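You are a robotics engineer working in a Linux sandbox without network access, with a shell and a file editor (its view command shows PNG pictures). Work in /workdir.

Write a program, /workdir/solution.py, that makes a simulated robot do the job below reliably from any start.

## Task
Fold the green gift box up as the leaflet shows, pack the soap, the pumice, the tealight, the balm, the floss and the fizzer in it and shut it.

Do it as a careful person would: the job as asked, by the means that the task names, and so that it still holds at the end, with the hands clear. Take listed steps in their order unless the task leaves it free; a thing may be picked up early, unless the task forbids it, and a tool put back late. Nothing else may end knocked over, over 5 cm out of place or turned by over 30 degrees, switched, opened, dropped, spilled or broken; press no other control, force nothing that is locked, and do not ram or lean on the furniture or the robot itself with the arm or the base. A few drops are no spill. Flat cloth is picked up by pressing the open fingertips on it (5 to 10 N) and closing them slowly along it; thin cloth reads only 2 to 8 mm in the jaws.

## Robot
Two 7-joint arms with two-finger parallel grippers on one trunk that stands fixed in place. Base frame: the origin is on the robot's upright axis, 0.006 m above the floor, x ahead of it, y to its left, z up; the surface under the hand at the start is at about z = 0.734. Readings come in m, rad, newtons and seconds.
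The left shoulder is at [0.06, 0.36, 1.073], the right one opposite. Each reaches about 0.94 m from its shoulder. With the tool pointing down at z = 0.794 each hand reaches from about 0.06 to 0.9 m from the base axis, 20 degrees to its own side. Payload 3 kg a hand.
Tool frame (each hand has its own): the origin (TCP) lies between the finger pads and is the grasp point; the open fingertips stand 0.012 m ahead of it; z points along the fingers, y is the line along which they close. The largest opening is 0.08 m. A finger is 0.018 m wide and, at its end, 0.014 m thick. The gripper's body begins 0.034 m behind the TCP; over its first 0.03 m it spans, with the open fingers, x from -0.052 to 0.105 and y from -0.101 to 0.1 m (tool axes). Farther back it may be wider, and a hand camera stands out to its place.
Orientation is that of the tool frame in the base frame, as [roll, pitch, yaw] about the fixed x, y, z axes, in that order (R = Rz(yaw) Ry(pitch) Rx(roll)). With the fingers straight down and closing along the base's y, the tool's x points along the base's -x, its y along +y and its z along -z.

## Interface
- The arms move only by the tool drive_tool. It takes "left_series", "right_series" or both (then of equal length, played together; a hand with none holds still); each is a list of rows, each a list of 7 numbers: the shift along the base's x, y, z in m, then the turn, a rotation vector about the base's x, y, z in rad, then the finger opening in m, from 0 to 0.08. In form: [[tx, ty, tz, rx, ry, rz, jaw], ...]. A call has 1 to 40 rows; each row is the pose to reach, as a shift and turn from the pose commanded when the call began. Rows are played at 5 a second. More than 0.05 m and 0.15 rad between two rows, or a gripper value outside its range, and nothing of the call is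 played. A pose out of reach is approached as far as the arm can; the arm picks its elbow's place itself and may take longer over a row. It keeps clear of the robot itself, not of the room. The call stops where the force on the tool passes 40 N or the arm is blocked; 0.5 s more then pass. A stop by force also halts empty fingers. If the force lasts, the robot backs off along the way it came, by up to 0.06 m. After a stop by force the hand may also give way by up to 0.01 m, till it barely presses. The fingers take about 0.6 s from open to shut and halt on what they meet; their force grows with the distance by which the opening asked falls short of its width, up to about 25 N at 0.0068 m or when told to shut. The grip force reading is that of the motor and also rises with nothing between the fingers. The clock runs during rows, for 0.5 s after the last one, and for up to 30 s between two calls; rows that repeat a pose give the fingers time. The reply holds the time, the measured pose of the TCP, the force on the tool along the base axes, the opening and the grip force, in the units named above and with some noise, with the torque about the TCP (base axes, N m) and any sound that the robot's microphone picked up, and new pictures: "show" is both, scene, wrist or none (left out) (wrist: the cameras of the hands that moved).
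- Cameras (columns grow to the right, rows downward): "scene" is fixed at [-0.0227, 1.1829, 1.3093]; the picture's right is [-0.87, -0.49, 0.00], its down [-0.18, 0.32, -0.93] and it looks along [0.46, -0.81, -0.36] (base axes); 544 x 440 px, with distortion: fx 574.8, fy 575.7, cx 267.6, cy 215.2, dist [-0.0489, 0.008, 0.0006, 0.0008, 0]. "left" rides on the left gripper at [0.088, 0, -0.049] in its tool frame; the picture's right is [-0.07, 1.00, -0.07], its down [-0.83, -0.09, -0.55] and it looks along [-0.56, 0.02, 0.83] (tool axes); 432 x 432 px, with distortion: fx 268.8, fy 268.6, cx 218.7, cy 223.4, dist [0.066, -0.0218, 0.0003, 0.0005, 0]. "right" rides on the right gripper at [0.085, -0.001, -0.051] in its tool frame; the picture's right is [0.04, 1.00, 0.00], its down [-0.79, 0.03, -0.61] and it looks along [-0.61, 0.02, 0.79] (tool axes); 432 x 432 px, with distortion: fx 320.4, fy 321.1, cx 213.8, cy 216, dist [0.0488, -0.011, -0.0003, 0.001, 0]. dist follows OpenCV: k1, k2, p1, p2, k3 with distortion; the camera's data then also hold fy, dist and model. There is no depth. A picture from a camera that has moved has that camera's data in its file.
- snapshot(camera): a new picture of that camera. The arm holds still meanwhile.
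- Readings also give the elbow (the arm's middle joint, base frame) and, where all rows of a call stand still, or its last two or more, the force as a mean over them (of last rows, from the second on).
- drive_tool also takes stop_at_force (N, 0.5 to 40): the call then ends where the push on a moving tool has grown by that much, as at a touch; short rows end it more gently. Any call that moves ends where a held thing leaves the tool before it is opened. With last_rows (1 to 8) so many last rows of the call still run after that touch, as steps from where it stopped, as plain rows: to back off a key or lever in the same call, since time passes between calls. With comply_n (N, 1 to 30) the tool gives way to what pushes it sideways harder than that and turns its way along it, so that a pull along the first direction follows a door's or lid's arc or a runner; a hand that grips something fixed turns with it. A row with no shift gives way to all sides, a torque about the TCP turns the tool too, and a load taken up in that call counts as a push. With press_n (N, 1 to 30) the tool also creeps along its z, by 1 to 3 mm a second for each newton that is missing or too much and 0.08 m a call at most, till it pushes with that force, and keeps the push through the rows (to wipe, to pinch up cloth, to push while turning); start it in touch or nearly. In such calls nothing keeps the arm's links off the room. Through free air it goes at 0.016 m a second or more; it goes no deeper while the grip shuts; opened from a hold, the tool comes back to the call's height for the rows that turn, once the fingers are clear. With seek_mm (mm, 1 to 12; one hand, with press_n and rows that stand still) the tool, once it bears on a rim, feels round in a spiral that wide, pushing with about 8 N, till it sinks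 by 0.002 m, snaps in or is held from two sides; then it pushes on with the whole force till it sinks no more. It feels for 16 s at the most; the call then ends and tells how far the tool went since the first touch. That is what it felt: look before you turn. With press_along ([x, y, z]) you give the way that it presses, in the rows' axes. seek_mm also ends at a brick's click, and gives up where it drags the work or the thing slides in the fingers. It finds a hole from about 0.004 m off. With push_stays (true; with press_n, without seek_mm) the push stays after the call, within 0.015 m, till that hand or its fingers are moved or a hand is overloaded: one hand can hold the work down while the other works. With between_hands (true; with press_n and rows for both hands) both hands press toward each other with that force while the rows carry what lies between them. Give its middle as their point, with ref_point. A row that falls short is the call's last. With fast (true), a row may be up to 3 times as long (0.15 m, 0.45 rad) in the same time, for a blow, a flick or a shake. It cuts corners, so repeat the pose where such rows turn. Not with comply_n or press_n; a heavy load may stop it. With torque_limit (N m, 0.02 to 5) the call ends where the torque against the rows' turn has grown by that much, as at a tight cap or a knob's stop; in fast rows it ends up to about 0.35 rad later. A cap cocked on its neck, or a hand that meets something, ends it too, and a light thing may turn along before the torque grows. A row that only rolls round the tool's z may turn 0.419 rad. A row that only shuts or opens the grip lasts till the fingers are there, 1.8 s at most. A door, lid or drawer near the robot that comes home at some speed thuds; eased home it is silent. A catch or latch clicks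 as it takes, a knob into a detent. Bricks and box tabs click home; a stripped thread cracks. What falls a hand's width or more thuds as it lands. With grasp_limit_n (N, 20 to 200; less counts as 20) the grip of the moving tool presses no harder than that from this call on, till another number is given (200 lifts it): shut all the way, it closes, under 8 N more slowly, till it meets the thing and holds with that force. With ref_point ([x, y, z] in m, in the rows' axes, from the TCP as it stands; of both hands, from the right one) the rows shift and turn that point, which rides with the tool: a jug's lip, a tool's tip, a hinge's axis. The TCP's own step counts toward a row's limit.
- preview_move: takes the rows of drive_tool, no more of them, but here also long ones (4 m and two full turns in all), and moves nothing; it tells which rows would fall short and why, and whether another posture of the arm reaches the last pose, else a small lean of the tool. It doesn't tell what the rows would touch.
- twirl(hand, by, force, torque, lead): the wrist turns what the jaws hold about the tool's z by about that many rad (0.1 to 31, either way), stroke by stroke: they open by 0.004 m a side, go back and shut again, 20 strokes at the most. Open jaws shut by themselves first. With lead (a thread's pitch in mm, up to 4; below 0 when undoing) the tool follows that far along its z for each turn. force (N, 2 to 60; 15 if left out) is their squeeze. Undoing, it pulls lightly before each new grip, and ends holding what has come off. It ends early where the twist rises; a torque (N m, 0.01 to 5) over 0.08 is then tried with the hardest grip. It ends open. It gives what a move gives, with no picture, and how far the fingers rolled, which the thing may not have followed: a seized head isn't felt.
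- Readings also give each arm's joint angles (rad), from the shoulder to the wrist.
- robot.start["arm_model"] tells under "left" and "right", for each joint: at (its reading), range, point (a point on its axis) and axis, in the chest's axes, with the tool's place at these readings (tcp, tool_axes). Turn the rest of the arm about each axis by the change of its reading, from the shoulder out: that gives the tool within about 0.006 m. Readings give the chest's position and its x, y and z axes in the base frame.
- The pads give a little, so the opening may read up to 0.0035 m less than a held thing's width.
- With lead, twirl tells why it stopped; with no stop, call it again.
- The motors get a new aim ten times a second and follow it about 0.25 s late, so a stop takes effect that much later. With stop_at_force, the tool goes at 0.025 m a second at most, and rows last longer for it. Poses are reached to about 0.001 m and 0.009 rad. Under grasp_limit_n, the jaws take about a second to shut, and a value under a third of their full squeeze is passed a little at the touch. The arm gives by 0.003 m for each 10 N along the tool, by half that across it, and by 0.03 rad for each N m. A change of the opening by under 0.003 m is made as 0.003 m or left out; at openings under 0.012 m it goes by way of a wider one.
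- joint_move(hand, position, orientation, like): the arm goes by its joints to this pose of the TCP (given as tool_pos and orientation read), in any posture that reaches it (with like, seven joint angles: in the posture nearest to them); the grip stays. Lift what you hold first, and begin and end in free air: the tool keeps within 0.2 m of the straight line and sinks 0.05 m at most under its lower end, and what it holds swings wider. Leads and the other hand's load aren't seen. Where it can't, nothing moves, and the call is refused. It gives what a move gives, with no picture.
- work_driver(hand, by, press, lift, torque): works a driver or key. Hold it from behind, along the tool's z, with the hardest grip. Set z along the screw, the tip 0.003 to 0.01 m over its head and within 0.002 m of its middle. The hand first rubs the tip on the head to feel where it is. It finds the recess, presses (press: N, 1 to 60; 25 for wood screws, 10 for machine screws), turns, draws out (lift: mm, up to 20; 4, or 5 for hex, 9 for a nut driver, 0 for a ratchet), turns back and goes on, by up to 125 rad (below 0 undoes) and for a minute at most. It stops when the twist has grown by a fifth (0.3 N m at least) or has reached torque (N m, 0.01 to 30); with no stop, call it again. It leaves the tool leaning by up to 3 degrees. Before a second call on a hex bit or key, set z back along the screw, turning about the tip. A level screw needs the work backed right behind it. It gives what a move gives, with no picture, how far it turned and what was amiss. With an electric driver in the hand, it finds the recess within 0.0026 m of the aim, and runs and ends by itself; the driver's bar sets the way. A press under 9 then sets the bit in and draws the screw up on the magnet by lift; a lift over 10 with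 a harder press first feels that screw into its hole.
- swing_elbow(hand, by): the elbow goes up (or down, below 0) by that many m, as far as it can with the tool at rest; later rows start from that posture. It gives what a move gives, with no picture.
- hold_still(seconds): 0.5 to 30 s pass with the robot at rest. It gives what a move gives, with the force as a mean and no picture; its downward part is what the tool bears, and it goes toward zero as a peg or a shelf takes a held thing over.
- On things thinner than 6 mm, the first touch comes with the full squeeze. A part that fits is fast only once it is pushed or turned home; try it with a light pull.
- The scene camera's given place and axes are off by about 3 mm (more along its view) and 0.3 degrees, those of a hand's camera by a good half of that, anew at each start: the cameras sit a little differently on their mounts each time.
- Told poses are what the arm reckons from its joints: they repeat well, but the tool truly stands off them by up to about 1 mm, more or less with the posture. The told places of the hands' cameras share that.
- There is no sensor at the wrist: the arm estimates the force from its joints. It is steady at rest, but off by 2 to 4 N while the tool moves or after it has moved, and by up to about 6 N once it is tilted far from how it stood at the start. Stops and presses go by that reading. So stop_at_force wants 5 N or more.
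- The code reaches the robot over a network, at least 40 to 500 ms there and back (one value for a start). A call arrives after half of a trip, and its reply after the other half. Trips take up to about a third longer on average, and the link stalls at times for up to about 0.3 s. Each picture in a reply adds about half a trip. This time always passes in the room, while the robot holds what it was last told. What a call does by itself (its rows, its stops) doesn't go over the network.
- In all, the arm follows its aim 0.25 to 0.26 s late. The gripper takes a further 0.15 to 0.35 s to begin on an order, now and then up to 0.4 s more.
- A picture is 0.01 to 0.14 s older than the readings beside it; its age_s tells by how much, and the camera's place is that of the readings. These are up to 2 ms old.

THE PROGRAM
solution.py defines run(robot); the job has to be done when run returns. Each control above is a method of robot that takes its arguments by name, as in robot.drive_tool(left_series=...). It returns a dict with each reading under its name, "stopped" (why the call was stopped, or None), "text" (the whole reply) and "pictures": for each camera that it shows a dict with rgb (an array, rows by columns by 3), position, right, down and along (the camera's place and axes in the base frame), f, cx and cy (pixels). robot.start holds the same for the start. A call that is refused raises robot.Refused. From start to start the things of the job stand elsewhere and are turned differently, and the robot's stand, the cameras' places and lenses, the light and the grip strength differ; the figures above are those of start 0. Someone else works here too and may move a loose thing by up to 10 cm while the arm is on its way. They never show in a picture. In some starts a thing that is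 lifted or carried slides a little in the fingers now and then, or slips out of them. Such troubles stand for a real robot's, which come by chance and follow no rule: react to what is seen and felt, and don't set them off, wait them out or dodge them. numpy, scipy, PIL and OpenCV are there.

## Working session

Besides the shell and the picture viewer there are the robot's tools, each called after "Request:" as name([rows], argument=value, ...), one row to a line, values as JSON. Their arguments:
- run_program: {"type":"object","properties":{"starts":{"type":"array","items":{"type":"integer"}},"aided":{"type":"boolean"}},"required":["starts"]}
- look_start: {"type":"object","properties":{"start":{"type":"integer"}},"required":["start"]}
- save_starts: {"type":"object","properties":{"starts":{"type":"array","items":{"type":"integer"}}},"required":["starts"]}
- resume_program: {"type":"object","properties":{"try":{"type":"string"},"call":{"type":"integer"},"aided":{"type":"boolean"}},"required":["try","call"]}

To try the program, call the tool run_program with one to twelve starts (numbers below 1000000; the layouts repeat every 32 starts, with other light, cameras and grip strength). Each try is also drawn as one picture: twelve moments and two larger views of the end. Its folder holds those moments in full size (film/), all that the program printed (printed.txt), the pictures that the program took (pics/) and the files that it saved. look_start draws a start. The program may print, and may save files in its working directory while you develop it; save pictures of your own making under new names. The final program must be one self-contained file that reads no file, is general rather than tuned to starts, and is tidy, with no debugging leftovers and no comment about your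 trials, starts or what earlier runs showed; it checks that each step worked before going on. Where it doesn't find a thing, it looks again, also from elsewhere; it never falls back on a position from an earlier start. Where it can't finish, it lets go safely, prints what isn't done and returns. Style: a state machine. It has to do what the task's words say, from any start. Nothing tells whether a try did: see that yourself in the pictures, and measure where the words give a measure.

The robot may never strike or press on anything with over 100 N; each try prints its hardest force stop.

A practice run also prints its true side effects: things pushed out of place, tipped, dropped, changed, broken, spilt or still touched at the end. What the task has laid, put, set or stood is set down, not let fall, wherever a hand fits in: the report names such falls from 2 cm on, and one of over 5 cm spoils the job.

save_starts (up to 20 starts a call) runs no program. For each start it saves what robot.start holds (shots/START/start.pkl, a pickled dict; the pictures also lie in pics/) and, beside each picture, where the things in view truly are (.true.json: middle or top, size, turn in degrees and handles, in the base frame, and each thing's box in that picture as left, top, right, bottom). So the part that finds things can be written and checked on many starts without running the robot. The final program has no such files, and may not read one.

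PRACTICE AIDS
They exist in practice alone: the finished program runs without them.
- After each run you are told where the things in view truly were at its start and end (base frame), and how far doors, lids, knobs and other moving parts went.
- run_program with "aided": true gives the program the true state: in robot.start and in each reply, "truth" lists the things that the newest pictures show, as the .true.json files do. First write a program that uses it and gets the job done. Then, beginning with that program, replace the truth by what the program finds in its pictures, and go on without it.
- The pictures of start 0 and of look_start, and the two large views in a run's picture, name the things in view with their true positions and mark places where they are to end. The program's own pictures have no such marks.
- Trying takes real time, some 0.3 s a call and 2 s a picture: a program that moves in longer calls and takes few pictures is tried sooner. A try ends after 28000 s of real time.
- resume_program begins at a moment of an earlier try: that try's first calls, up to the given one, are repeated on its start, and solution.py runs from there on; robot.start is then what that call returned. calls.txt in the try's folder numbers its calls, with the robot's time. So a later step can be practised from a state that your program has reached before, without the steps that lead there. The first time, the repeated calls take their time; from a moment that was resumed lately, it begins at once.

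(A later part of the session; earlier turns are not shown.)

View /tmp/m.png

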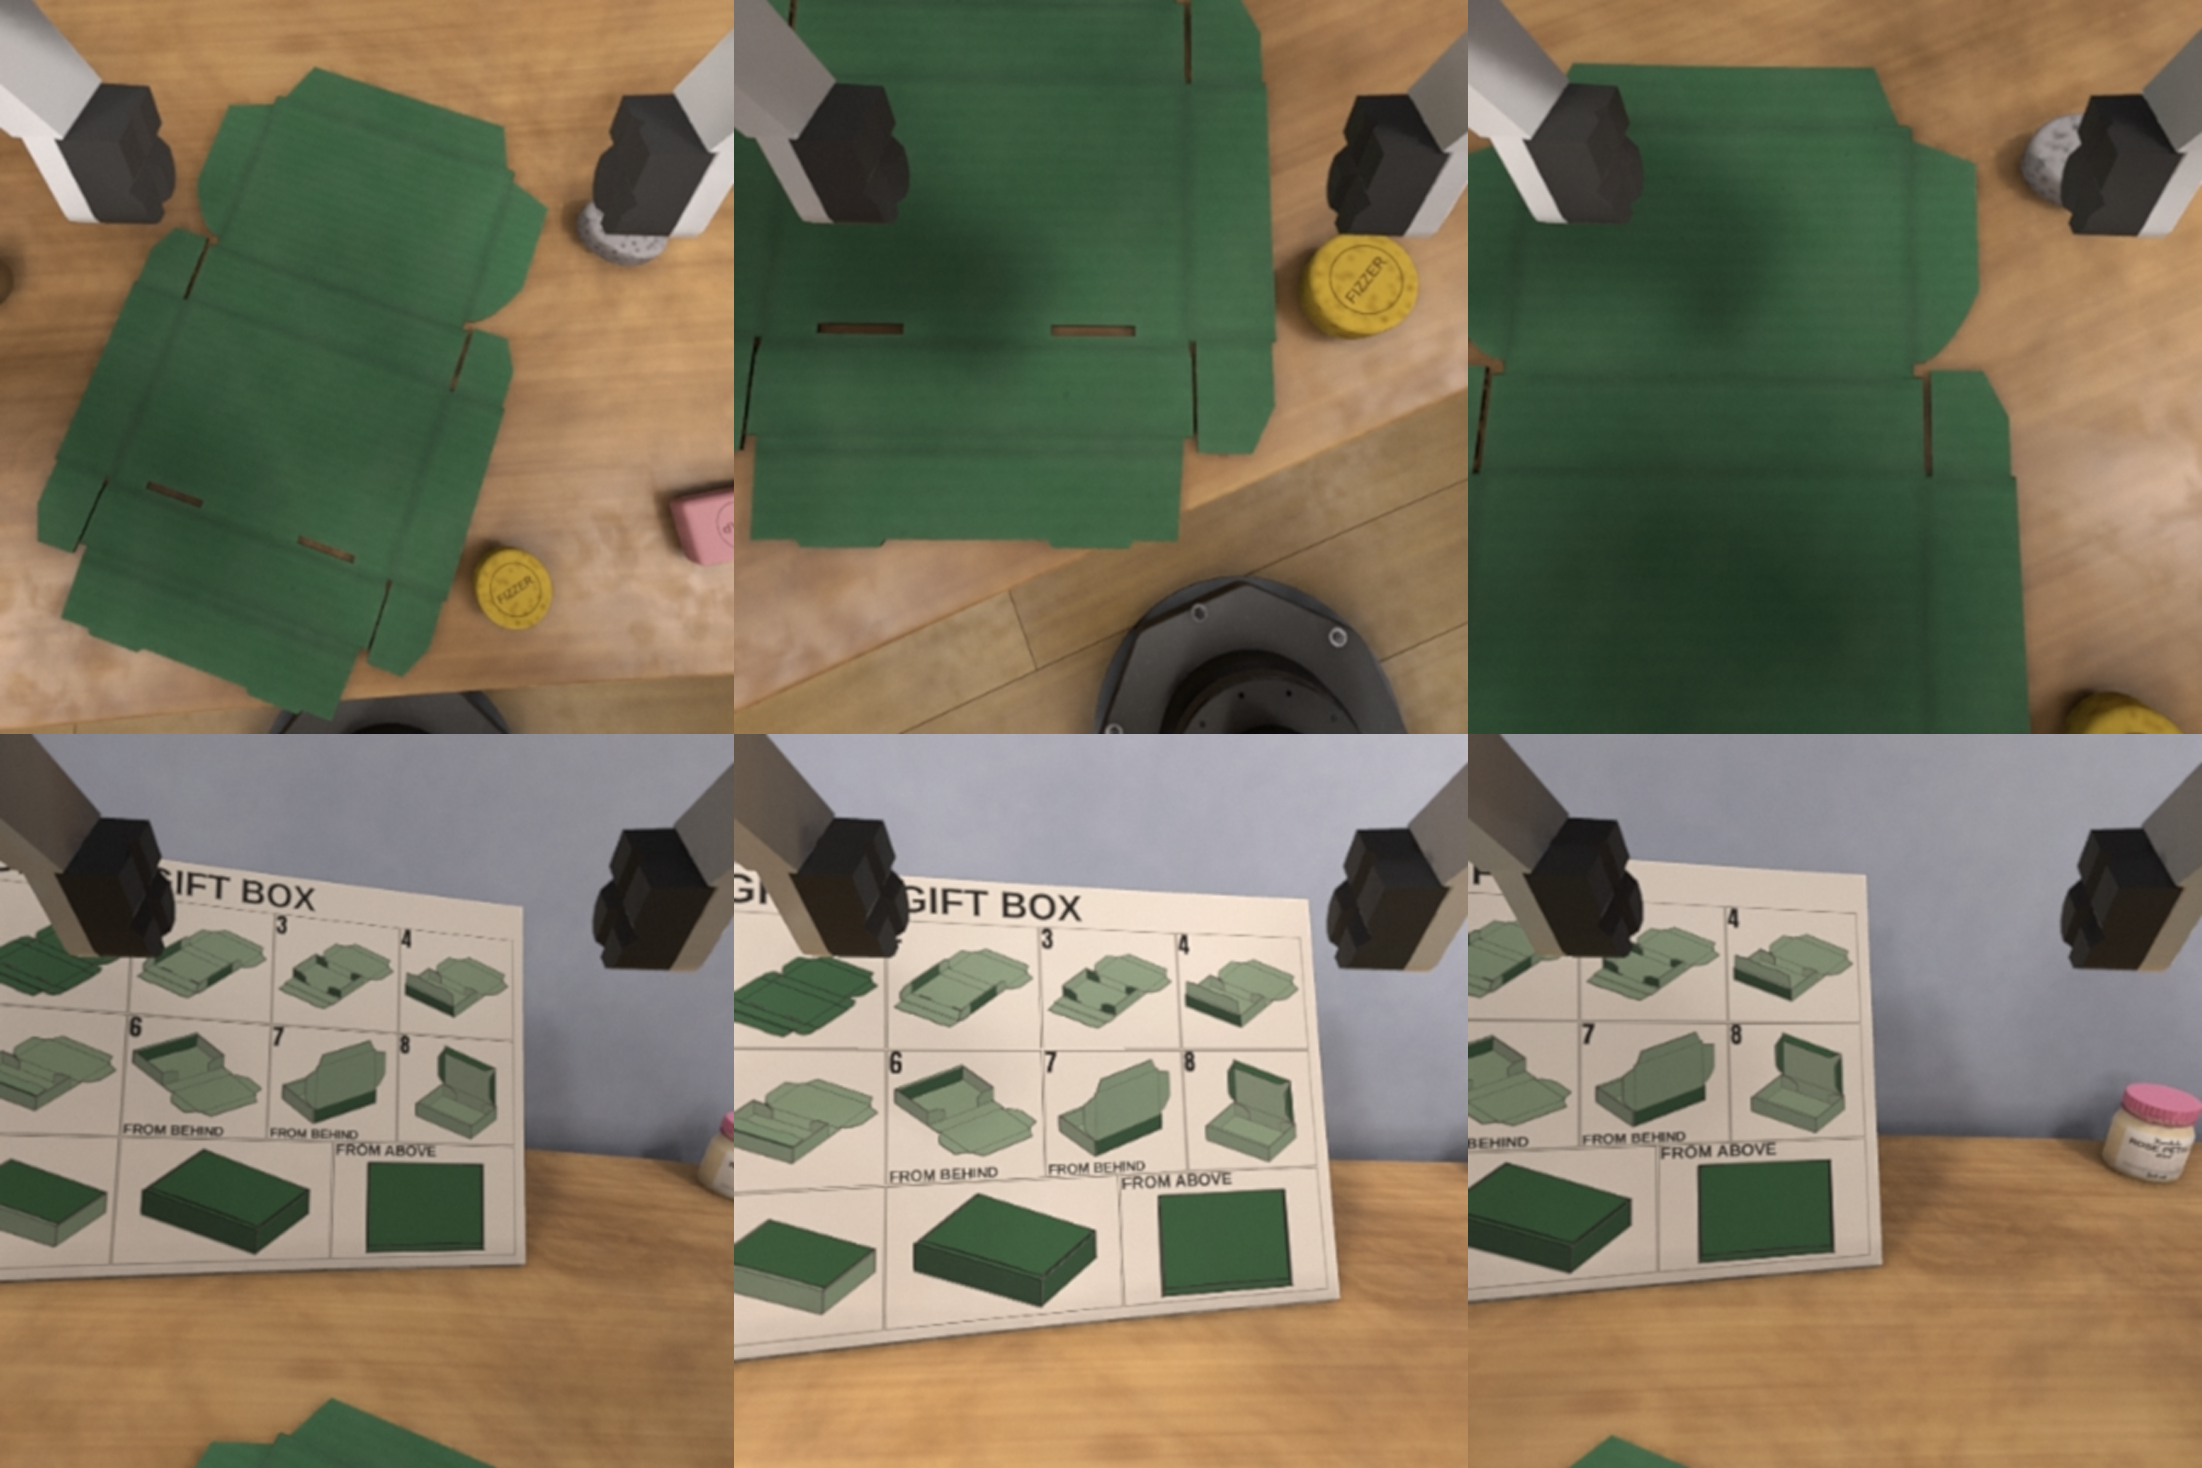

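```bash
cd /workdir; cat > dev/lib0.py <<'E'
import numpy as np, pickle
from scipy.spatial.transform import Rotation as Rot
np.set_printoptions(precision=4,suppress=True,linewidth=200)
H=('left','right')
DOWN=np.diag([-1.,1.,-1.])
def rx(d): return Rot.from_euler('x',d,degrees=True).as_matrix()
def ry(d): return Rot.from_euler('y',d,degrees=True).as_matrix()
def rz(d): return Rot.from_euler('z',d,degrees=True).as_matrix()
def V(*a): return np.array(a,float)
class Rig:
    def __init__(s,robot):
        s.r=robot; s.o=robot.start
        s.P={};s.R={};s.J={}
        for h in H: s.sync(h); s.J[h]=min(.08,max(0,s.o[h+'_width']))
        s.cam={}; s.T={}
        s.note(s.o)
    def note(s,o):
        for h in H:
            p=(o.get('pictures') or {}).get(h)
            if p is not None and h+'_tool_pos' in o:
                P,R=s.meas(h,o)
                s.cam[h]=(R.T@(p['position']-P),R.T@np.c_[p['right'],p['down'],p['along']])
        s.fresh={}
        for t in o.get('truth') or []:
            n=t['name'].replace('green gift box ','').replace('green gift ','')
            s.T[n]=t; s.fresh[n]=t
    def meas(s,h,o=None):
        o=o or s.o
        return np.array(o[h+'_tool_pos']),Rot.from_euler('xyz',o[h+'_orientation']).as_matrix()
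    def sync(s,h): s.P[h],s.R[h]=s.meas(h)
    def go(s,v=0.03,w=0.12,hold=0,show='none',**kw):
        """left=/right= list of (p,R,jaw)"""
        W={h:kw.pop(h) for h in H if h in kw}
        for h in W:
            if isinstance(W[h],tuple): W[h]=[W[h]]
        n=max(len(x) for x in W.values())
        for h in W: W[h]=list(W[h])+[W[h][-1]]*(n-len(W[h]))
        cur={h:(s.P[h],s.R[h],s.J[h]) for h in W}; out={h:[] for h in W}
        for i in range(n):
            d={h:(W[h][i][0]-cur[h][0],Rot.from_matrix(W[h][i][1]@cur[h][1].T).as_rotvec()) for h in W}
            m=max(1,int(np.ceil(max(max(np.linalg.norm(a)/v,np.linalg.norm(b)/w) for a,b in d.values())-1e-6)))
            for h in W:
                for k in range(1,m+1):
                    out[h].append((cur[h][0]+d[h][0]*k/m,Rot.from_rotvec(d[h][1]*k/m).as_matrix()@cur[h][1],W[h][i][2]))
                cur[h]=W[h][i]
        for h in W: out[h]+=[out[h][-1]]*hold
        N=len(next(iter(out.values())))
        for a in range(0,N,40):
            rows={h+'_series':[[float(x) for x in list(p-s.P[h])+list(Rot.from_matrix(R@s.R[h].T).as_rotvec())+[j]] for p,R,j in out[h][a:a+40]] for h in W}
            s.o=s.r.drive_tool(**rows,show=show if a+40>=N else 'none',**kw)
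            for h in W: s.P[h],s.R[h],s.J[h]=out[h][min(N,a+40)-1]
            s.note(s.o)
            extra=[l for l in s.o['text'].split('\n') if not l.startswith(('time','left_','right_','chest','truth'))]
            if extra: print('   TEXT',str(extra)[:400])
            if s.o['stopped']:
                print('   STOPPED',s.o['stopped'])
                for h in W: s.sync(h)
                break
        return s.o
    def lookpose(s,h,c,t,down=(1,0,0),jaw=0.08):
        c=np.array(c,float);a=np.array(t)-c;a/=np.linalg.norm(a);r=np.cross(down,a);r/=np.linalg.norm(r);d=np.cross(a,r)
        Rt=Rot.from_matrix(np.c_[r,d,a]@s.cam[h][1].T).as_matrix()
        return (c-Rt@s.cam[h][0],Rt,jaw)
    def rep(s,tag,hs=H):
        m=''
        for h in hs:
            P,R=s.meas(h)
            m+=f" | {h[0]} err {np.round((P-s.P[h])*1000,1)} F {np.round(s.o[h+'_wrist_force'],1)} w {s.o[h+'_width']*1000:.1f}"
        a={''.join(w[0] for w in n.split()):t['now'] for n,t in s.fresh.items() if 'now' in t and abs(t['now'])>0.4}
        b=s.fresh.get('box')
        print(tag,m,a,(b['centre'],b['yaw'],b['tilt']) if b else '')
E
cat > solution.py <<'E'
import sys; sys.path.insert(0,'/workdir/dev')
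from lib0 import *
def run(robot):
    g=Rig(robot)
    g.go(left=g.lookpose('left',[0.86,0.26,1.04],[1.06,0.25,0.94]),show='wrist',hold=2)
    g.go(left=(V(0.55,0.35,1.0),DOWN,0.08))
    # side pictures of the right fingers
    c=V(0.55,0.0,0.95)
    for yaw,jaw in ((0,0.0),(-90,0.0),(-90,0.03)):
        g.go(right=(c,rz(yaw)@DOWN,jaw))
        o=g.go(left=g.lookpose('left',[0.55,0.17,0.93],c+V(0,0,-0.0),down=(1,0,0)),show='wrist',hold=3)
        pickle.dump(o,open(f'f{yaw}_{jaw}.pkl','wb')); g.rep('pic')
        g.go(left=(g.P['left']+V(0,0.12,0),g.R['left'],0.08))
    g.go(left=(V(0.55,0.4,1.0),DOWN,0.08))
    p=V(0.62,-0.33,0.733)
    g.go(right=(p+V(0,0,0.1),DOWN,0.0))
    for name,R in [('0',DOWN)]+[(f'x{a}',rx(a)@DOWN) for a in (10,20,28,-20)]+[(f'y{a}',ry(a)@DOWN) for a in (10,20,30,40,-10,-20)]+[('0',DOWN)]:
        pts=np.array([[x,y,0.012] for x in(-.009,.009) for y in (-.009,.009)])
        low=-(pts@R.T)[:,2].min()
        g.go(right=(p+V(0,0,0.035),R,0.0),hold=2); g.rep(name+' air',['right'])
        for dz in (0.001,-0.001,-0.003,-0.005):
            g.go(right=(p+V(0,0,low+dz),R,0.0),v=0.004,hold=2)
            P,Rm=g.meas('right')
            g.rep(f'{name} z {P[2]:.4f} rot {np.degrees(Rot.from_matrix(Rm@DOWN.T).as_rotvec()).round(2)}',['right'])
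        g.go(right=(p+V(0,0,0.035),R,0.0))
    print(g.o['text'])
E
```

```text
(no output)
```

Request:
run_program(starts=[0])

```text
start 0: the program ran to its end; ended at 158 s after 85 calls; force stops 0; side effects: none; picture: runs/004_start0/film.png
truly, at the start (base frame, m): green gift box middle [0.605, 0.095, 0.735], turned -109.0 degrees; soap middle [0.555, -0.177, 0.743], turned 102.0 degrees; green gift box inside top [0.607, 0.094, 0.736], turned -109.0 degrees; pumice middle [0.74, -0.125, 0.743], turned -120.0 degrees; tealight middle [0.703, 0.296, 0.741], turned -69.0 degrees; balm middle [0.511, 0.454, 0.742], turned -104.0 degrees; floss middle [0.556, 0.314, 0.742], turned -124.0 degrees; fizzer middle [0.517, -0.046, 0.743], turned -58.0 degrees; green gift box left front ear middle [0.561, 0.226, 0.735], turned to 0.0 degrees (shut 90.0, open 0.0); green gift box left side middle [0.641, 0.2, 0.735], turned to 0.0 degrees (shut 90.0, open 0.0); green gift box right front ear middle [0.49, 0.017, 0.735], turned to 0.0 degrees (shut 90.0, open 0.0); green gift box right side middle [0.57, -0.01, 0.735], turned to 0.0 degrees (shut 90.0, open 0.0); green gift box wall top middle [0.505, 0.128, 0.735], turned to -0.0 degrees (shut 90.0, open 0.0); green gift box front wall middle [0.527, 0.121, 0.735], turned to -0.0 degrees (shut 90.0, open 0.0); green gift box inner wall middle [0.485, 0.136, 0.735], turned to 0.0 degrees (shut 90.0, open 0.0); green gift box left back ear middle [0.719, 0.173, 0.735], turned to 0.0 degrees (shut 90.0, open 0.0)
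truly, at the end (base frame, m): green gift box middle [0.605, 0.095, 0.735], turned -109.0 degrees; soap middle [0.555, -0.177, 0.743], turned 102.0 degrees; green gift box inside top [0.607, 0.094, 0.736], turned -109.0 degrees; pumice middle [0.74, -0.125, 0.743], turned -120.0 degrees; tealight middle [0.703, 0.296, 0.741], turned -69.0 degrees; balm middle [0.511, 0.454, 0.742], turned -104.0 degrees; floss middle [0.556, 0.314, 0.742], turned -124.0 degrees; fizzer middle [0.517, -0.046, 0.743], turned -58.0 degrees; green gift box right back ear middle [0.648, -0.036, 0.735], turned to 0.0 degrees (shut 90.0, open 0.0); green gift box right lid wing middle [0.728, -0.053, 0.735], turned to 0.0 degrees (shut 90.0, open 0.0); green gift box left front ear middle [0.561, 0.226, 0.735], turned to 0.0 degrees (shut 90.0, open 0.0); green gift box right side middle [0.57, -0.01, 0.735], turned to 0.0 degrees (shut 90.0, open 0.0); green gift box left side middle [0.641, 0.2, 0.735], turned to 0.0 degrees (shut 90.0, open 0.0); green gift box right front ear middle [0.49, 0.017, 0.735], turned to 0.0 degrees (shut 90.0, open 0.0); green gift box inner wall middle [0.485, 0.136, 0.735], turned to 0.0 degrees (shut 90.0, open 0.0); green gift box wall top middle [0.505, 0.128, 0.735], turned to -0.0 degrees (shut 90.0, open 0.0)
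truly, parts that move: green gift box left front ear turns from 90 (shut) to 0 (open) degrees: 0 at the start, 0 to 0 on the way, 0 at the end; green gift box left side turns from 90 (shut) to 0 (open) degrees: 0 at the start, 0 to 0 on the way, 0 at the end; green gift box right front ear turns from 90 (shut) to 0 (open) degrees: 0 at the start, 0 to 0 on the way, 0 at the end; green gift box right side turns from 90 (shut) to 0 (open) degrees: 0 at the start, 0 to 0 on the way, 0 at the end; green gift box wall top turns from 90 (shut) to 0 (open) degrees: -0 at the start, -0 to -0 on the way, -0 at the end; green gift box front wall turns from 90 (shut) to 0 (open) degrees: -0 at the start, -0 to -0 on the way, -0 at the end; green gift box inner wall turns from 90 (shut) to 0 (open) degrees: 0 at the start, 0 to 0 on the way, 0 at the end; green gift box left back ear turns from 90 (shut) to 0 (open) degrees: 0 at the start, 0 to 0 on the way, 0 at the end

y-20 air  | r err [-0.5  0.   0.2] F [ 1.6 -0.3  0.3] w 0.0 {} 
   TEXT ["right joints allow a turn about the tool's z of: [3.142, -4.887]"]
y-20 z 0.7486 rot [ -0.04 -19.88  -0.09]  | r err [0.1 0.3 0.2] F [0.9 0.1 1.4] w 0.0 {} 
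   TEXT ["right joints allow a turn about the tool's z of: [3.142, -4.887]"]
y-20 z 0.7482 rot [ -0.04 -19.88  -0.09]  | r err [-0.1  0.4  1.8] F [-0.7  0.4  5.1] w 0.0 {} 
   TEXT ["right joints allow a turn about the tool's z of: [3.142, -4.887]"]
y-20 z 0.7482 rot [  0.02 -20.    -0.08]  | r err [-0.1  0.4  3.8] F [-1.7  0.2 10.3] w 0.0 {} 
   TEXT ["right joints allow a turn about the tool's z of: [3.142, -4.887]"]
y-20 z 0.7482 rot [  0.02 -20.    -0.08]  | r err [-0.1  0.4  5.8] F [-3.3  0.2 14.8] w 0.0 {} 
   TEXT ["right joints allow a turn about the tool's z of: [3.142, -4.887]"]
   TEXT ["right joints allow a turn about the tool's z of: [2.618, -4.363]"]
0 air  | r err [0.1 0.2 0.2] F [1.4 0.8 1.4] w 0.0 {} 
   TEXT ["right joints allow a turn about the tool's z of: [2.793, -4.363]"]
0 z 0.7460 rot [ 0.21 -0.23  0.02]  | r err [-0.3 -0.2  0. ] F [0.2 1.  2.6] w 0.0 {} 
   TEXT ["right joints allow a turn about the tool's z of: [2.793, -4.363]"]
0 z 0.7459 rot [ 0.09 -0.23 -0.09]  | r err [-0.3 -0.2  1.9] F [-1.6  1.2  7.2] w 0.0 {} 
   TEXT ["right joints allow a turn about the tool's z of: [2.793, -4.363]"]
0 z 0.7459 rot [ 0.09 -0.11 -0.09]  | r err [-0.3 -0.2  3.9] F [-3.5  1.1 12. ] w 0.0 {} 
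   TEXT ["right joints allow a turn about the tool's z of: [2.793, -4.363]"]
0 z 0.7459 rot [-0.02  0.   -0.09]  | r err [-0.3 -0.2  5.9] F [-5.5  1.1 16.7] w 0.0 {} 
   TEXT ["right joints allow a turn about the tool's z of: [2.618, -4.363]"]
time: 157.9
left_tool_pos: [0.5341, 0.4024, 0.9989]
left_orientation: [3.136, -0.019, 3.138]
left_wrist_force: [1.3, -0.7, -0.1]
left_ft_torque: [-0.02, 0.29, -0.03]
left_width: 0.08
left_finger_force: 0.0
left_joint angles: [-0.063, -0.11, -0.023, 2.393, -0.012, 0.878, -0.082]
left_elbow: [0.107, 0.3652, 1.396]
right_tool_pos: [0.6199, -0.3306, 0.7679]
right_orientation: [3.14, 0.002, 3.142]
right_wrist_force: [0.1, 0.9, 0.6]
right_ft_torque: [-0.09, 0.21, 0.02]
right_width: 0.0
right_finger_force: 19.5
right_joint angles: [0.344, 0.6, -0.26, 2.138, 0.351, 0.442, -0.19]
right_elbow: [0.2971, -0.2979, 1.289]
right joints allow a turn about the tool's z of: [2.618, -4.363]
chest position: [0.0002, -0.0, 1.0731]
chest axes: [[1.0, 0.0, -0.0001], [0.0, 1.0, 0.0001], [0.0001, -0.0001, 1.0]]
```

```bash
cd /workdir/runs; d=$(ls -d */ | tail -1); echo $d; head -75 $d/printed.txt; ls $d $d/pics
```

```text
004_start0/
   TEXT ['left hand out of reach, approached as far as the arm can: row 14 (row 14: the arm is stretched; short by 0.017 m and 0.017 rad)', "left joints allow a turn about the tool's z of: [3.84, -1.92]"]
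   TEXT ["left joints allow a turn about the tool's z of: [3.665, -2.094]"]
   TEXT ["right joints allow a turn about the tool's z of: [1.396, -4.887]"]
   TEXT ["left joints allow a turn about the tool's z of: [2.793, -2.967]"]
pic  | l err [-16.7   3.   -1.2] F [-1.  0. -2.] w 80.0 | r err [ 0.2  0.1 -0.2] F [0.5 0.4 1.5] w 0.0 {} 
   TEXT ["left joints allow a turn about the tool's z of: [3.316, -2.967]"]
   TEXT ["right joints allow a turn about the tool's z of: [0.0, -5.934]"]
   TEXT ["left joints allow a turn about the tool's z of: [2.793, -2.967]"]
pic  | l err [-17.    2.7  -1.2] F [-1.3  0.4 -0.8] w 80.0 | r err [ 0.1  0.1 -0.1] F [0.6 0.4 0.5] w 0.0 {} 
   TEXT ["left joints allow a turn about the tool's z of: [3.316, -2.967]"]
   TEXT ["right joints allow a turn about the tool's z of: [0.0, -5.934]"]
   TEXT ["left joints allow a turn about the tool's z of: [2.793, -2.967]"]
pic  | l err [-16.6   2.6  -1.1] F [-1.2 -0.4 -1.7] w 80.0 | r err [-0.2 -0.2 -0.4] F [0.6 0.9 0.8] w 30.0 {} 
   TEXT ["left joints allow a turn about the tool's z of: [3.316, -2.967]"]
   TEXT ["left joints allow a turn about the tool's z of: [3.491, -2.094]"]
   TEXT ["right joints allow a turn about the tool's z of: [2.618, -4.363]"]
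   TEXT ["right joints allow a turn about the tool's z of: [2.618, -4.363]"]
0 air  | r err [-0.3 -0.3 -0.3] F [-0.1  0.7  0.4] w 0.0 {} 
   TEXT ["right joints allow a turn about the tool's z of: [2.618, -4.363]"]
0 z 0.7463 rot [-0.09  0.11 -0.03]  | r err [0.1 0.  0.3] F [0.  0.3 2.6] w 0.0 {} 
   TEXT ["right joints allow a turn about the tool's z of: [2.618, -4.363]"]
0 z 0.7459 rot [-0.03  0.   -0.03]  | r err [0.2 0.1 1.9] F [-1.2  0.3  6.3] w 0.0 {} 
   TEXT ["right joints allow a turn about the tool's z of: [2.618, -4.363]"]
0 z 0.7459 rot [-0.03  0.   -0.03]  | r err [0.2 0.1 3.9] F [-3.9  0.  12. ] w 0.0 {} 
   TEXT ["right joints allow a turn about the tool's z of: [2.618, -4.363]"]
0 z 0.7459 rot [-0.03  0.   -0.03]  | r err [0.2 0.1 5.9] F [-5.9 -0.2 16.8] w 0.0 {} 
   TEXT ["right joints allow a turn about the tool's z of: [2.618, -4.363]"]
   TEXT ["right joints allow a turn about the tool's z of: [2.793, -4.189]"]
x10 air  | r err [0.4 0.5 1. ] F [-0.4  0.9  0.6] w 0.0 {} 
   TEXT ["right joints allow a turn about the tool's z of: [2.793, -4.189]"]
x10 z 0.7480 rot [10.   -0.11  0.1 ]  | r err [ 0.1 -0.3  0.6] F [-0.1  0.9  4.5] w 0.0 {} 
   TEXT ["right joints allow a turn about the tool's z of: [2.793, -4.189]"]
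x10 z 0.7480 rot [ 9.89 -0.11  0.1 ]  | r err [ 0.1 -0.2  2.6] F [-1.9  1.1  8.7] w 0.0 {} 
   TEXT ["right joints allow a turn about the tool's z of: [2.793, -4.189]"]
x10 z 0.7480 rot [ 9.83 -0.11  0.1 ]  | r err [ 0.1 -0.2  4.6] F [-3.8  1.1 13.2] w 0.0 {} 
   TEXT ["right joints allow a turn about the tool's z of: [2.793, -4.189]"]
x10 z 0.7479 rot [ 9.83 -0.11  0.1 ]  | r err [ 0.1 -0.2  6.5] F [-5.7  1.  17.8] w 0.0 {} 
   TEXT ["right joints allow a turn about the tool's z of: [2.793, -4.189]"]
   TEXT ["right joints allow a turn about the tool's z of: [2.793, -4.189]"]
x20 air  | r err [-0.2 -0.1  0. ] F [-1.   0.6  1.1] w 0.0 {} 
   TEXT ["right joints allow a turn about the tool's z of: [2.967, -4.189]"]
x20 z 0.7498 rot [19.69  0.04  0.2 ]  | r err [ 0.  -0.4  1.4] F [0.  1.6 4.8] w 0.0 {} 
   TEXT ["right joints allow a turn about the tool's z of: [2.967, -4.189]"]
x20 z 0.7498 rot [19.63  0.04  0.2 ]  | r err [ 0.  -0.4  3.4] F [-2.7  2.1  9.8] w 0.0 {} 
   TEXT ["right joints allow a turn about the tool's z of: [2.967, -4.189]"]
x20 z 0.7498 rot [19.63  0.04  0.2 ]  | r err [ 0.  -0.4  5.4] F [-4.6  2.4 14.6] w 0.0 {} 
   TEXT ["right joints allow a turn about the tool's z of: [2.967, -4.189]"]
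x20 z 0.7498 rot [19.51  0.02  0.09]  | r err [ 0.  -0.4  7.4] F [-6.5  2.6 19.5] w 0.0 {} 
   TEXT ["right joints allow a turn about the tool's z of: [2.793, -4.189]"]
   TEXT ["right joints allow a turn about the tool's z of: [2.967, -4.014]"]
x28 air  | r err [ 0.  -0.2 -0.3] F [-0.1  0.8  0.7] w 0.0 {} 
   TEXT ["right joints allow a turn about the tool's z of: [2.967, -4.014]"]
x28 z 0.7506 rot [27.94  0.02  0.09]  | r err [-0.6 -0.2  1.8] F [-2.   0.3  5.5] w 0.0 {} 
   TEXT ["right joints allow a turn about the tool's z of: [2.967, -4.014]"]
x28 z 0.7505 rot [27.82  0.13  0.06]  | r err [-0.6 -0.1  3.7] F [-7.2 -0.3 12.9] w 0.0 {} 
   TEXT ["right joints allow a turn about the tool's z of: [2.967, -4.014]"]
x28 z 0.7505 rot [27.82  0.02  0.09]  | r err [-0.6 -0.1  5.7] F [-6.4  1.1 17.2] w 0.0 {} 
   TEXT ["right joints allow a turn about the tool's z of: [2.967, -4.014]"]
x28 z 0.7505 rot [27.82  0.02  0.09]  | r err [-0.6 -0.1  7.7] F [-11.    0.5  22.8] w 0.0 {} 
   TEXT ["right joints allow a turn about the tool's z of: [2.967, -4.014]"]
   TEXT ["right joints allow a turn about the tool's z of: [2.443, -4.538]"]
x-20 air  | r err [ 0.1 -0.4  0.5] F [ 0.9  1.  -1. ] w 0.0 {} 
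   TEXT ["right joints allow a turn about the tool's z of: [2.443, -4.538]"]
x-20 z 0.7495 rot [-19.8   -0.01   0.03]  | r err [-0.2 -0.3  1.1] F [-1.7  0.8  4.8] w 0.0 {} 
   TEXT ["right joints allow a turn about the tool's z of: [2.443, -4.538]"]
x-20 z 0.7494 rot [-19.69  -0.11  -0.05]  | r err [-0.2 -0.3  3. ] F [-2.6 -0.1  9.2] w 0.0 {} 
   TEXT ["right joints allow a turn about the tool's z of: [2.443, -4.538]"]
x-20 z 0.7494 rot [-19.57  -0.1   -0.11]  | r err [-0.2 -0.3  5. ] F [-4.2 -0.8 14.3] w 0.0 {} 
   TEXT ["right joints allow a turn about the tool's z of: [2.443, -4.538]"]
x-20 z 0.7494 rot [-19.57  -0.1   -0.11]  | r err [-0.2 -0.3  7. ] F [-6.2 -1.4 19.4] w 0.0 {} 
   TEXT ["right joints allow a turn about the tool's z of: [2.443, -4.538]"]
   TEXT ["right joints allow a turn about the tool's z of: [2.618, -4.363]"]
y10 air  | r err [-0.2  0.2  0.3] F [ 0.5  1.  -0.2] w 0.0 {} 
   TEXT ["right joints allow a turn about the tool's z of: [2.618, -4.363]"]
y10 z 0.7475 rot [0.07 9.91 0.2 ]  | r err [-0.1  0.   0.1] F [-1.   0.6  1.7] w 0.0 {} 
004_start0/:
calls.txt
f-90_0.0.pkl
f-90_0.03.pkl
f0_0.0.pkl
film
film.png
pics
printed.txt
solution.py

004_start0//pics:
000_left.json
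000_left.png
000_right.json
000_right.png
000_scene.json
000_scene.png
001_left.json
001_left.png
005_left.json
005_left.png
010_left.json
010_left.png
014_left.json
014_left.png
```

```bash
cd /workdir/runs/004_start0; grep -v TEXT printed.txt | grep ' z ' | awk 'NR%4==3' | cut -c1-100; python3 -c "
import glob,numpy as np,cv2
f=sorted(glob.glob('pics/*left.png'))
ims=[cv2.resize(cv2.imread(x)[::-1,::-1],None,fx=1.7,fy=1.7,interpolation=cv2.INTER_CUBIC) for x in f[-4:]]
cv2.imwrite('/tmp/m.png',np.vstack([np.hstack(ims[:2]),np.hstack(ims[2:])]))
"
```

```text
0 z 0.7459 rot [-0.03  0.   -0.03]  | r err [0.2 0.1 3.9] F [-3.9  0.  12. ] w 0.0 {} 
x10 z 0.7480 rot [ 9.83 -0.11  0.1 ]  | r err [ 0.1 -0.2  4.6] F [-3.8  1.1 13.2] w 0.0 {} 
x20 z 0.7498 rot [19.63  0.04  0.2 ]  | r err [ 0.  -0.4  5.4] F [-4.6  2.4 14.6] w 0.0 {} 
x28 z 0.7505 rot [27.82  0.02  0.09]  | r err [-0.6 -0.1  5.7] F [-6.4  1.1 17.2] w 0.0 {} 
x-20 z 0.7494 rot [-19.57  -0.1   -0.11]  | r err [-0.2 -0.3  5. ] F [-4.2 -0.8 14.3] w 0.0 {} 
y10 z 0.7471 rot [0.08 9.8  0.08]  | r err [0.  0.  3.7] F [-5.3  0.1 11.9] w 0.0 {} 
y20 z 0.7481 rot [-0.11 19.94  0.11]  | r err [0.3 0.2 3.7] F [-5.7  0.4 12.6] w 0.0 {} 
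y30 z 0.7487 rot [ 0.04 30.02  0.18]  | r err [-0.1 -0.3  3.8] F [-5.8  0.5 12.3] w 0.0 {} 
y40 z 0.7487 rot [-0.24 40.16  0.07]  | r err [ 0.4 -0.5  3.7] F [-7.   1.1 12.2] w 0.0 {} 
y-10 z 0.7472 rot [ -0.1  -10.08  -0.1 ]  | r err [-0.2  0.   3.8] F [-1.5  0.4 11.3] w 0.0 {} 
y-20 z 0.7482 rot [  0.02 -20.    -0.08]  | r err [-0.1  0.4  3.8] F [-1.7  0.2 10.3] w 0.0 {} 
0 z 0.7459 rot [ 0.09 -0.11 -0.09]  | r err [-0.3 -0.2  3.9] F [-3.5  1.1 12. ] w 0.0 {} 
```

View /tmp/m.png

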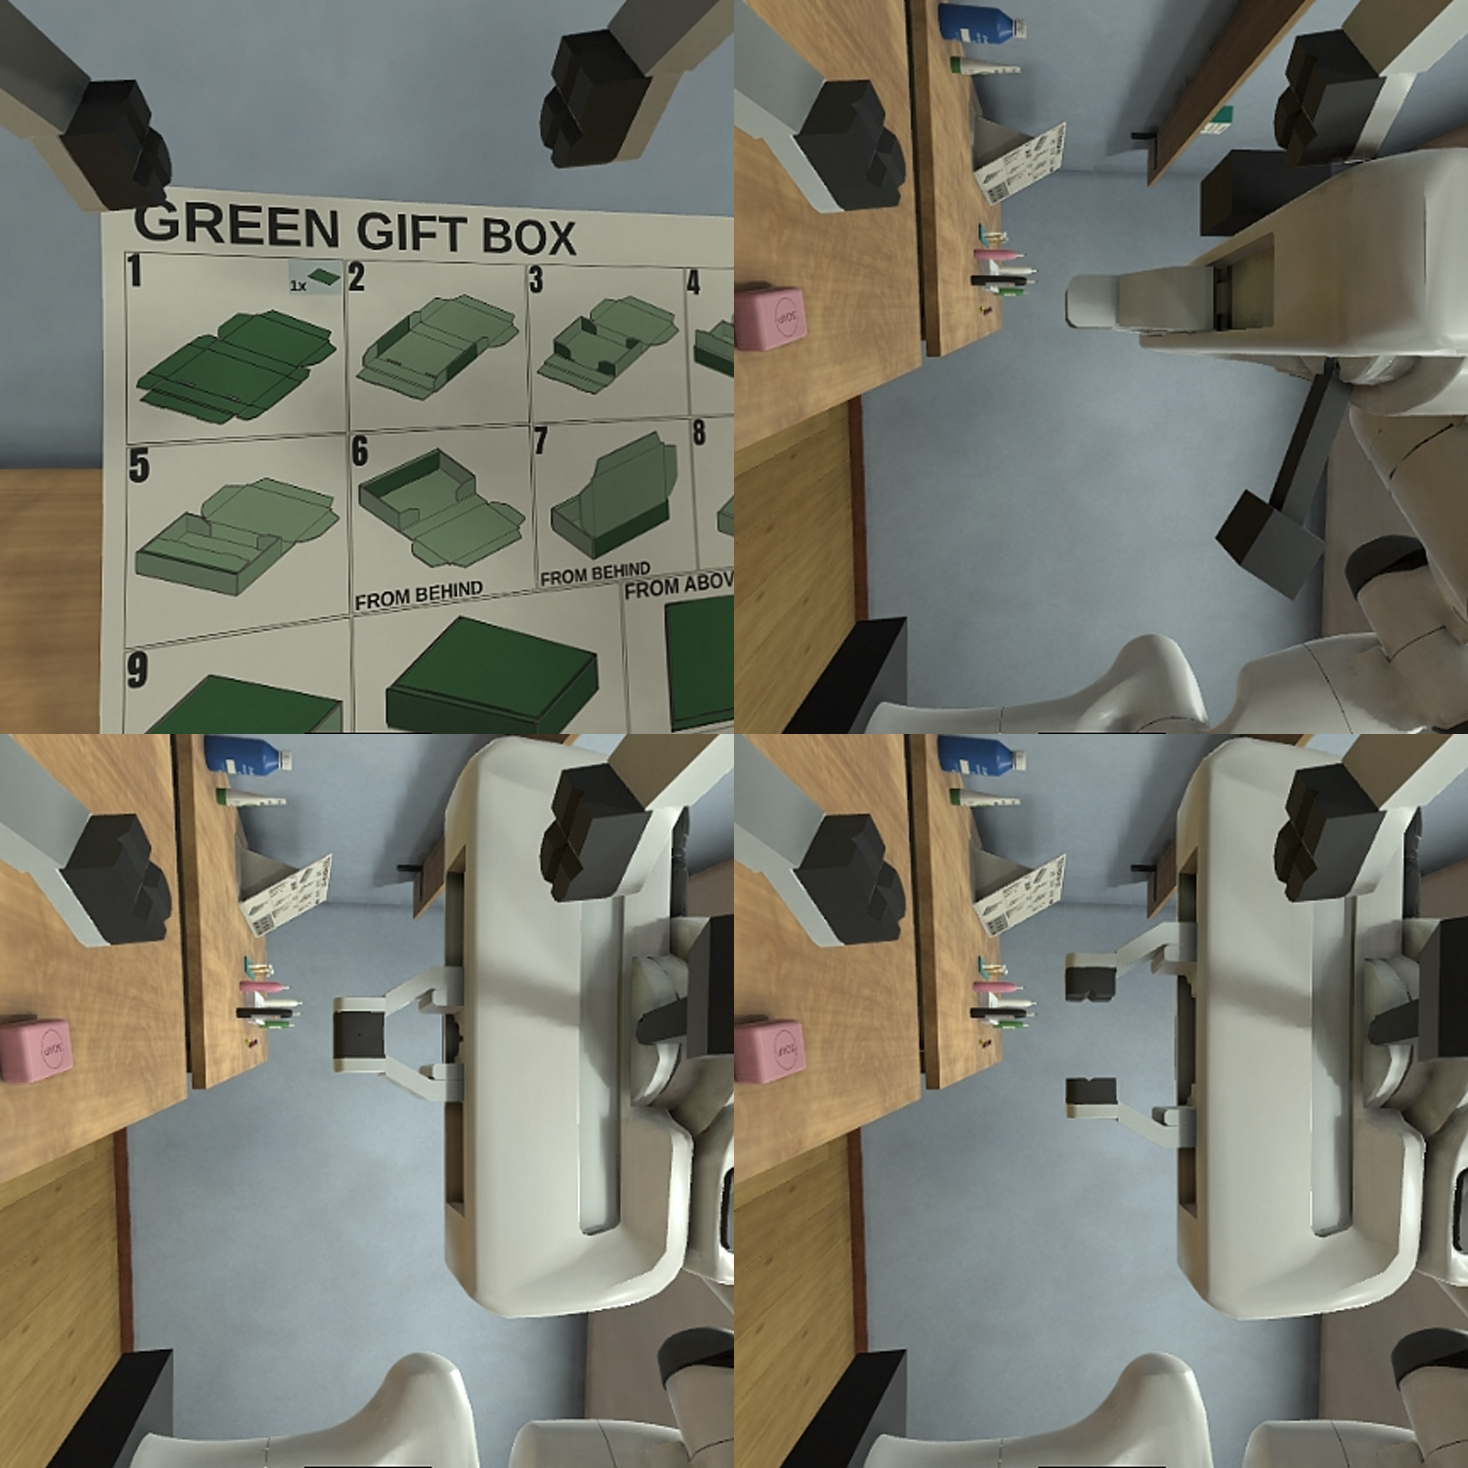

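```bash
cd /workdir; sed -i "s/if not l.startswith(('time','left_','right_','chest','truth'))/if not l.startswith(('time','left_','right_','chest','truth','left joints','right joints'))/" dev/lib0.py
cat >> dev/lib0.py <<'E'
import sys
def tolog(): sys.stdout=open('log.txt','w',buffering=1)
class Box:
    def __init__(s,c,yaw,z): s.c=V(c[0],c[1],z); s.yaw=yaw; s.R=rz(yaw)
    def p(s,x,y,z): return s.c+s.R@V(x,y,z)/1000
    def pose(s,x,y,z,az,tilt=0,jaw=0.0,pt=(0,0,12),roll=0):
        """tool point pt (mm) at box x,y,z; tool +x (camera side) heads to box azimuth az; tilt>0 leans the body toward az"""
        R=s.R@rz(az)@ry(tilt)@rx(roll)@np.diag([1.,-1,-1])
        return (s.p(x,y,z)-R@V(*pt)/1000,R,jaw)
def touch(g,h,pose):
    p,R,j=pose
    g.go(**{h:[(p+V(0,0,0.01),R,j)]}); g.go(**{h:[(p-V(0,0,0.003),R,j)]},v=0.005,hold=1)
    return g.meas(h)[0][2]-p[2]
E
cat > solution.py <<'E'
import sys; sys.path.insert(0,'/workdir/dev')
from lib0 import *
def run(robot):
    tolog()
    g=Rig(robot); t=g.T['box']; B=Box(t['centre'],t['yaw'],t['foot_top_z'][0])
    g.go(left=B.pose(-150,0,150,180),right=B.pose(100,0,150,0,20))
    zl=touch(g,'left',B.pose(-150,0,0,180))*1000; print('zl',zl)
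    g.go(left=B.pose(-150,0,zl+0.6,180))
    zr=touch(g,'right',B.pose(50,0,3,0,20,pt=(8.7,0,12)))*1000; print('zr',zr)
    g.go(right=B.pose(50,0,3+zr-5,0,20,pt=(8.7,0,12)))
    def L(d,h): return B.pose(-91.5-d,0,zl+h,180,pt=(-8.7,0,12))
    for d in (41,39,38,37):
        g.go(left=L(d,0.6),v=0.004,hold=2); g.rep(f'd{d}')
    for a in (5,10,20,30,45):
        g.go(left=L(37*np.cos(np.radians(a)),0.6+37*np.sin(np.radians(a))),v=0.003,hold=1,show='wrist'); g.rep(f'a{a}')
    g.go(left=L(45,20),v=0.005,hold=1,show='wrist'); g.rep('rel')
    g.go(left=L(45,3),v=0.005)
    for d,h in ((20,15),(2,25),(-10,25),(-20,22)):
        g.go(left=[L(36,4),L(d,h)],v=0.003,hold=1,show='wrist'); g.rep(f'push {d}')
        g.go(left=[L(45,h),L(45,3)],v=0.005,hold=1,show='wrist'); g.rep('rel')
    g.go(left=[L(45,3)],v=0.005,hold=30,show='both'); g.rep('wait')
E
```

```text
(no output)
```

Request:
run_program(starts=[2], aided=true)

```text
start 2: the program ran to its end; ended at 67 s after 27 calls; force stops 0; side effects: gift is still touched; picture: runs/005_start2/film.png
truly, at the start (base frame, m): green gift box middle [0.565, -0.05, 0.744], turned -91.0 degrees; soap middle [0.594, -0.245, 0.751], turned -68.0 degrees; green gift box inside top [0.567, -0.05, 0.745], turned -91.0 degrees; pumice middle [0.498, -0.224, 0.752], turned -56.0 degrees; tealight middle [0.531, -0.448, 0.751], turned 33.0 degrees; balm middle [0.578, 0.2, 0.752], turned -120.0 degrees; floss middle [0.712, 0.224, 0.751], turned -158.0 degrees; fizzer middle [0.531, 0.302, 0.752], turned -125.0 degrees; green gift box right front ear middle [0.479, -0.159, 0.744], turned to 0.0 degrees (shut 90.0, open 0.0); green gift box right side middle [0.563, -0.161, 0.744], turned to 0.0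 degrees (shut 90.0, open 0.0); green gift box front wall middle [0.482, -0.049, 0.744], turned to -0.0 degrees (shut 90.0, open 0.0); green gift box wall top middle [0.459, -0.048, 0.744], turned to -0.0 degrees (shut 90.0, open 0.0); green gift box inner wall middle [0.437, -0.048, 0.744], turned to 0.0 degrees (shut 90.0, open 0.0); green gift box right back ear middle [0.645, -0.162, 0.744], turned to 0.0 degrees (shut 90.0, open 0.0); green gift box left front ear middle [0.482, 0.062, 0.744], turned to 0.0 degrees (shut 90.0, open 0.0); green gift box left side middle [0.567, 0.061, 0.744], turned to 0.0 degrees (shut 90.0, open 0.0)
truly, at the end (base frame, m): green gift box middle [0.565, -0.05, 0.744], turned -91.0 degrees; green gift box inside top [0.567, -0.05, 0.745], turned -91.0 degrees; pumice middle [0.498, -0.224, 0.752], turned -56.0 degrees; balm middle [0.578, 0.2, 0.752], turned -120.0 degrees; floss middle [0.712, 0.224, 0.751], turned -158.0 degrees; fizzer middle [0.531, 0.302, 0.752], turned -125.0 degrees; green gift box left side middle [0.567, 0.061, 0.744], turned to 0.0 degrees (shut 90.0, open 0.0); green gift box right side middle [0.564, -0.161, 0.744], turned to 0.0 degrees (shut 90.0, open 0.0); green gift box left back ear middle [0.65, 0.059, 0.744], turned to 0.0 degrees (shut 90.0, open 0.0); green gift box left front ear middle [0.483, 0.062, 0.744], turned to -0.0 degrees (shut 90.0, open 0.0); green gift box back wall middle [0.649, -0.051, 0.744], turned to 0.0 degrees (shut 90.0, open 0.0); green gift box front wall middle [0.482, -0.049, 0.744], turned to 0.0 degrees (shut 90.0, open 0.0); green gift box right front ear middle [0.479, -0.159, 0.744], turned to -0.0 degrees (shut 90.0, open 0.0); green gift box wall top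 middle [0.46, -0.048, 0.744], turned to -0.0 degrees (shut 90.0, open 0.0); green gift box inner wall middle [0.438, -0.048, 0.744], turned to -0.0 degrees (shut 90.0, open 0.0); green gift box lid middle [0.727, -0.053, 0.744], turned to -0.0 degrees (shut 90.0, open 0.0)
truly, parts that move: green gift box right front ear turns from 90 (shut) to 0 (open) degrees: 0 at the start, 0 to 0 on the way, -0 at the end; green gift box right side turns from 90 (shut) to 0 (open) degrees: 0 at the start, 0 to 0 on the way, 0 at the end; green gift box front wall turns from 90 (shut) to 0 (open) degrees: -0 at the start, -0 to -0 on the way, 0 at the end; green gift box wall top turns from 90 (shut) to 0 (open) degrees: -0 at the start, -0 to -0 on the way, -0 at the end; green gift box inner wall turns from 90 (shut) to 0 (open) degrees: 0 at the start, 0 to 0 on the way, -0 at the end; green gift box right back ear turns from 90 (shut) to 0 (open) degrees: 0 at the start, 0 to 0 on the way, 0 at the end; green gift box left front ear turns from 90 (shut) to 0 (open) degrees: 0 at the start, 0 to 0 on the way, -0 at the end; green gift box left side turns from 90 (shut) to 0 (open) degrees: 0 at the start, 0 to 0 on the way, 0 at the end
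```

```bash
cd /workdir/runs; d=$(ls -d */ | tail -1); echo $d; cat $d/log.txt; cp $d/film.png /tmp/m.png
```

```text
005_start2/
zl 0.39999999999995595
zr 0.24811330363572193
d41  | l err [-0.7  0.4  0.1] F [ 0.6  0.4 -0.1] w 0.0 | r err [0.7 0.  4.9] F [-2.5 -0.8 10.6] w 0.0 {} ([0.565, -0.05, 0.744], -91.0, 0)
d39  | l err [-0.2  0.6  0.2] F [-0.5  0.   0.3] w 0.0 | r err [0.7 0.  4.9] F [-2.3 -0.9 10.6] w 0.0 {} ([0.565, -0.05, 0.744], -91.0, 0)
d38  | l err [-0.   0.3  0.5] F [-0.9  0.4  0.1] w 0.0 | r err [0.7 0.  4.9] F [-2.3 -0.9 10.8] w 0.0 {} ([0.565, -0.05, 0.744], -91.0, 0)
d37  | l err [-0.3  0.6  0.3] F [-1.2  0.8 -0.6] w 0.0 | r err [0.7 0.  4.9] F [-2.3 -0.6 10.7] w 0.0 {} ([0.565, -0.05, 0.744], -91.0, 0)
a5  | l err [-0.3  0.4  0.4] F [ 0.7 -0.3 -1.4] w 0.0 | r err [0.7 0.  4.9] F [-2.3 -0.8 10.5] w 0.0 {} ([0.565, -0.05, 0.744], -91.0, 0)
a10  | l err [-0.3  0.1 -0.2] F [ 1.2 -0.5 -2.1] w 0.0 | r err [0.7 0.  4.9] F [-2.3 -0.7 10.7] w 0.0 {} ([0.565, -0.05, 0.744], -91.0, 0)
a20  | l err [-0.6  0.2 -0.2] F [ 0.6  0.2 -1.8] w 0.0 | r err [0.8 0.  4.9] F [-2.4 -1.  10.7] w 0.0 {} ([0.565, -0.05, 0.744], -91.0, 0)
a30  | l err [-0.1  0.2  0. ] F [ 0.8  0.1 -1.2] w 0.0 | r err [0.8 0.  4.9] F [-2.3 -0.9 10.9] w 0.0 {} ([0.565, -0.05, 0.744], -91.0, 0)
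a45  | l err [-0.2  0.6  0.3] F [-1.2  0.7 -1.8] w 0.0 | r err [0.8 0.  4.9] F [-2.2 -0.7 11. ] w 0.0 {} ([0.565, -0.05, 0.744], -91.0, 0)
rel  | l err [-0.2 -0.2 -0.1] F [ 0.8 -1.3  0.5] w 0.0 | r err [0.8 0.  4.9] F [-2.2 -0.8 10.6] w 0.0 {} ([0.565, -0.05, 0.744], -91.0, 0)
push 20  | l err [-0.1 -0.2  0.5] F [-0.4  0.4 -1.7] w 0.0 | r err [0.8 0.  4.9] F [-2.2 -0.6 10.8] w 0.0 {} ([0.565, -0.05, 0.744], -91.0, 0)
rel  | l err [ 0.1  0.  -0.1] F [0.5 0.2 1.7] w 0.0 | r err [0.8 0.  4.9] F [-1.9 -0.7 10.5] w 0.0 {} ([0.565, -0.05, 0.744], -91.0, 0)
push 2  | l err [-0.2  0.   0.2] F [-2.4 -0.5 -3.1] w 0.0 | r err [0.9 0.  4.9] F [-1.9 -0.7 10.5] w 0.0 {} ([0.565, -0.05, 0.744], -91.0, 0)
rel  | l err [-0.  -0.3  0. ] F [ 0.  -0.6  0.6] w 0.0 | r err [0.9 0.  4.9] F [-1.5 -0.7 10.4] w 0.0 {} ([0.565, -0.05, 0.744], -91.0, 0)
push -10  | l err [-0.6  0.4  0.3] F [ 1.   0.3 -2.1] w 0.0 | r err [0.9 0.  4.9] F [-1.6 -0.5 10.6] w 0.0 {} ([0.565, -0.05, 0.744], -91.0, 0)
rel  | l err [ 0.3 -0.2 -0.1] F [-1.2  0.2  0.5] w 0.0 | r err [1.  0.  4.9] F [-2.6 -1.  11. ] w 0.0 {} ([0.565, -0.05, 0.744], -91.0, 0)
push -20  | l err [ 0.3 -0.2  0.1] F [-0.8  0.7  0. ] w 0.0 | r err [1.  0.  4.9] F [-2.3 -0.7 10.8] w 0.0 {} ([0.565, -0.05, 0.744], -91.0, 0)
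rel  | l err [-0.1 -0.1  0.3] F [-1.4 -0.7 -0.8] w 0.0 | r err [1.  0.  4.9] F [-2.  -1.  10.7] w 0.0 {} ([0.565, -0.05, 0.744], -91.0, 0)
wait  | l err [-0.1 -0.1  0.4] F [-1.2 -0.7 -0.8] w 0.0 | r err [1.1 0.  4.9] F [-2.1 -0.9 10.8] w 0.0 {} ([0.565, -0.05, 0.744], -91.0, 0)
```

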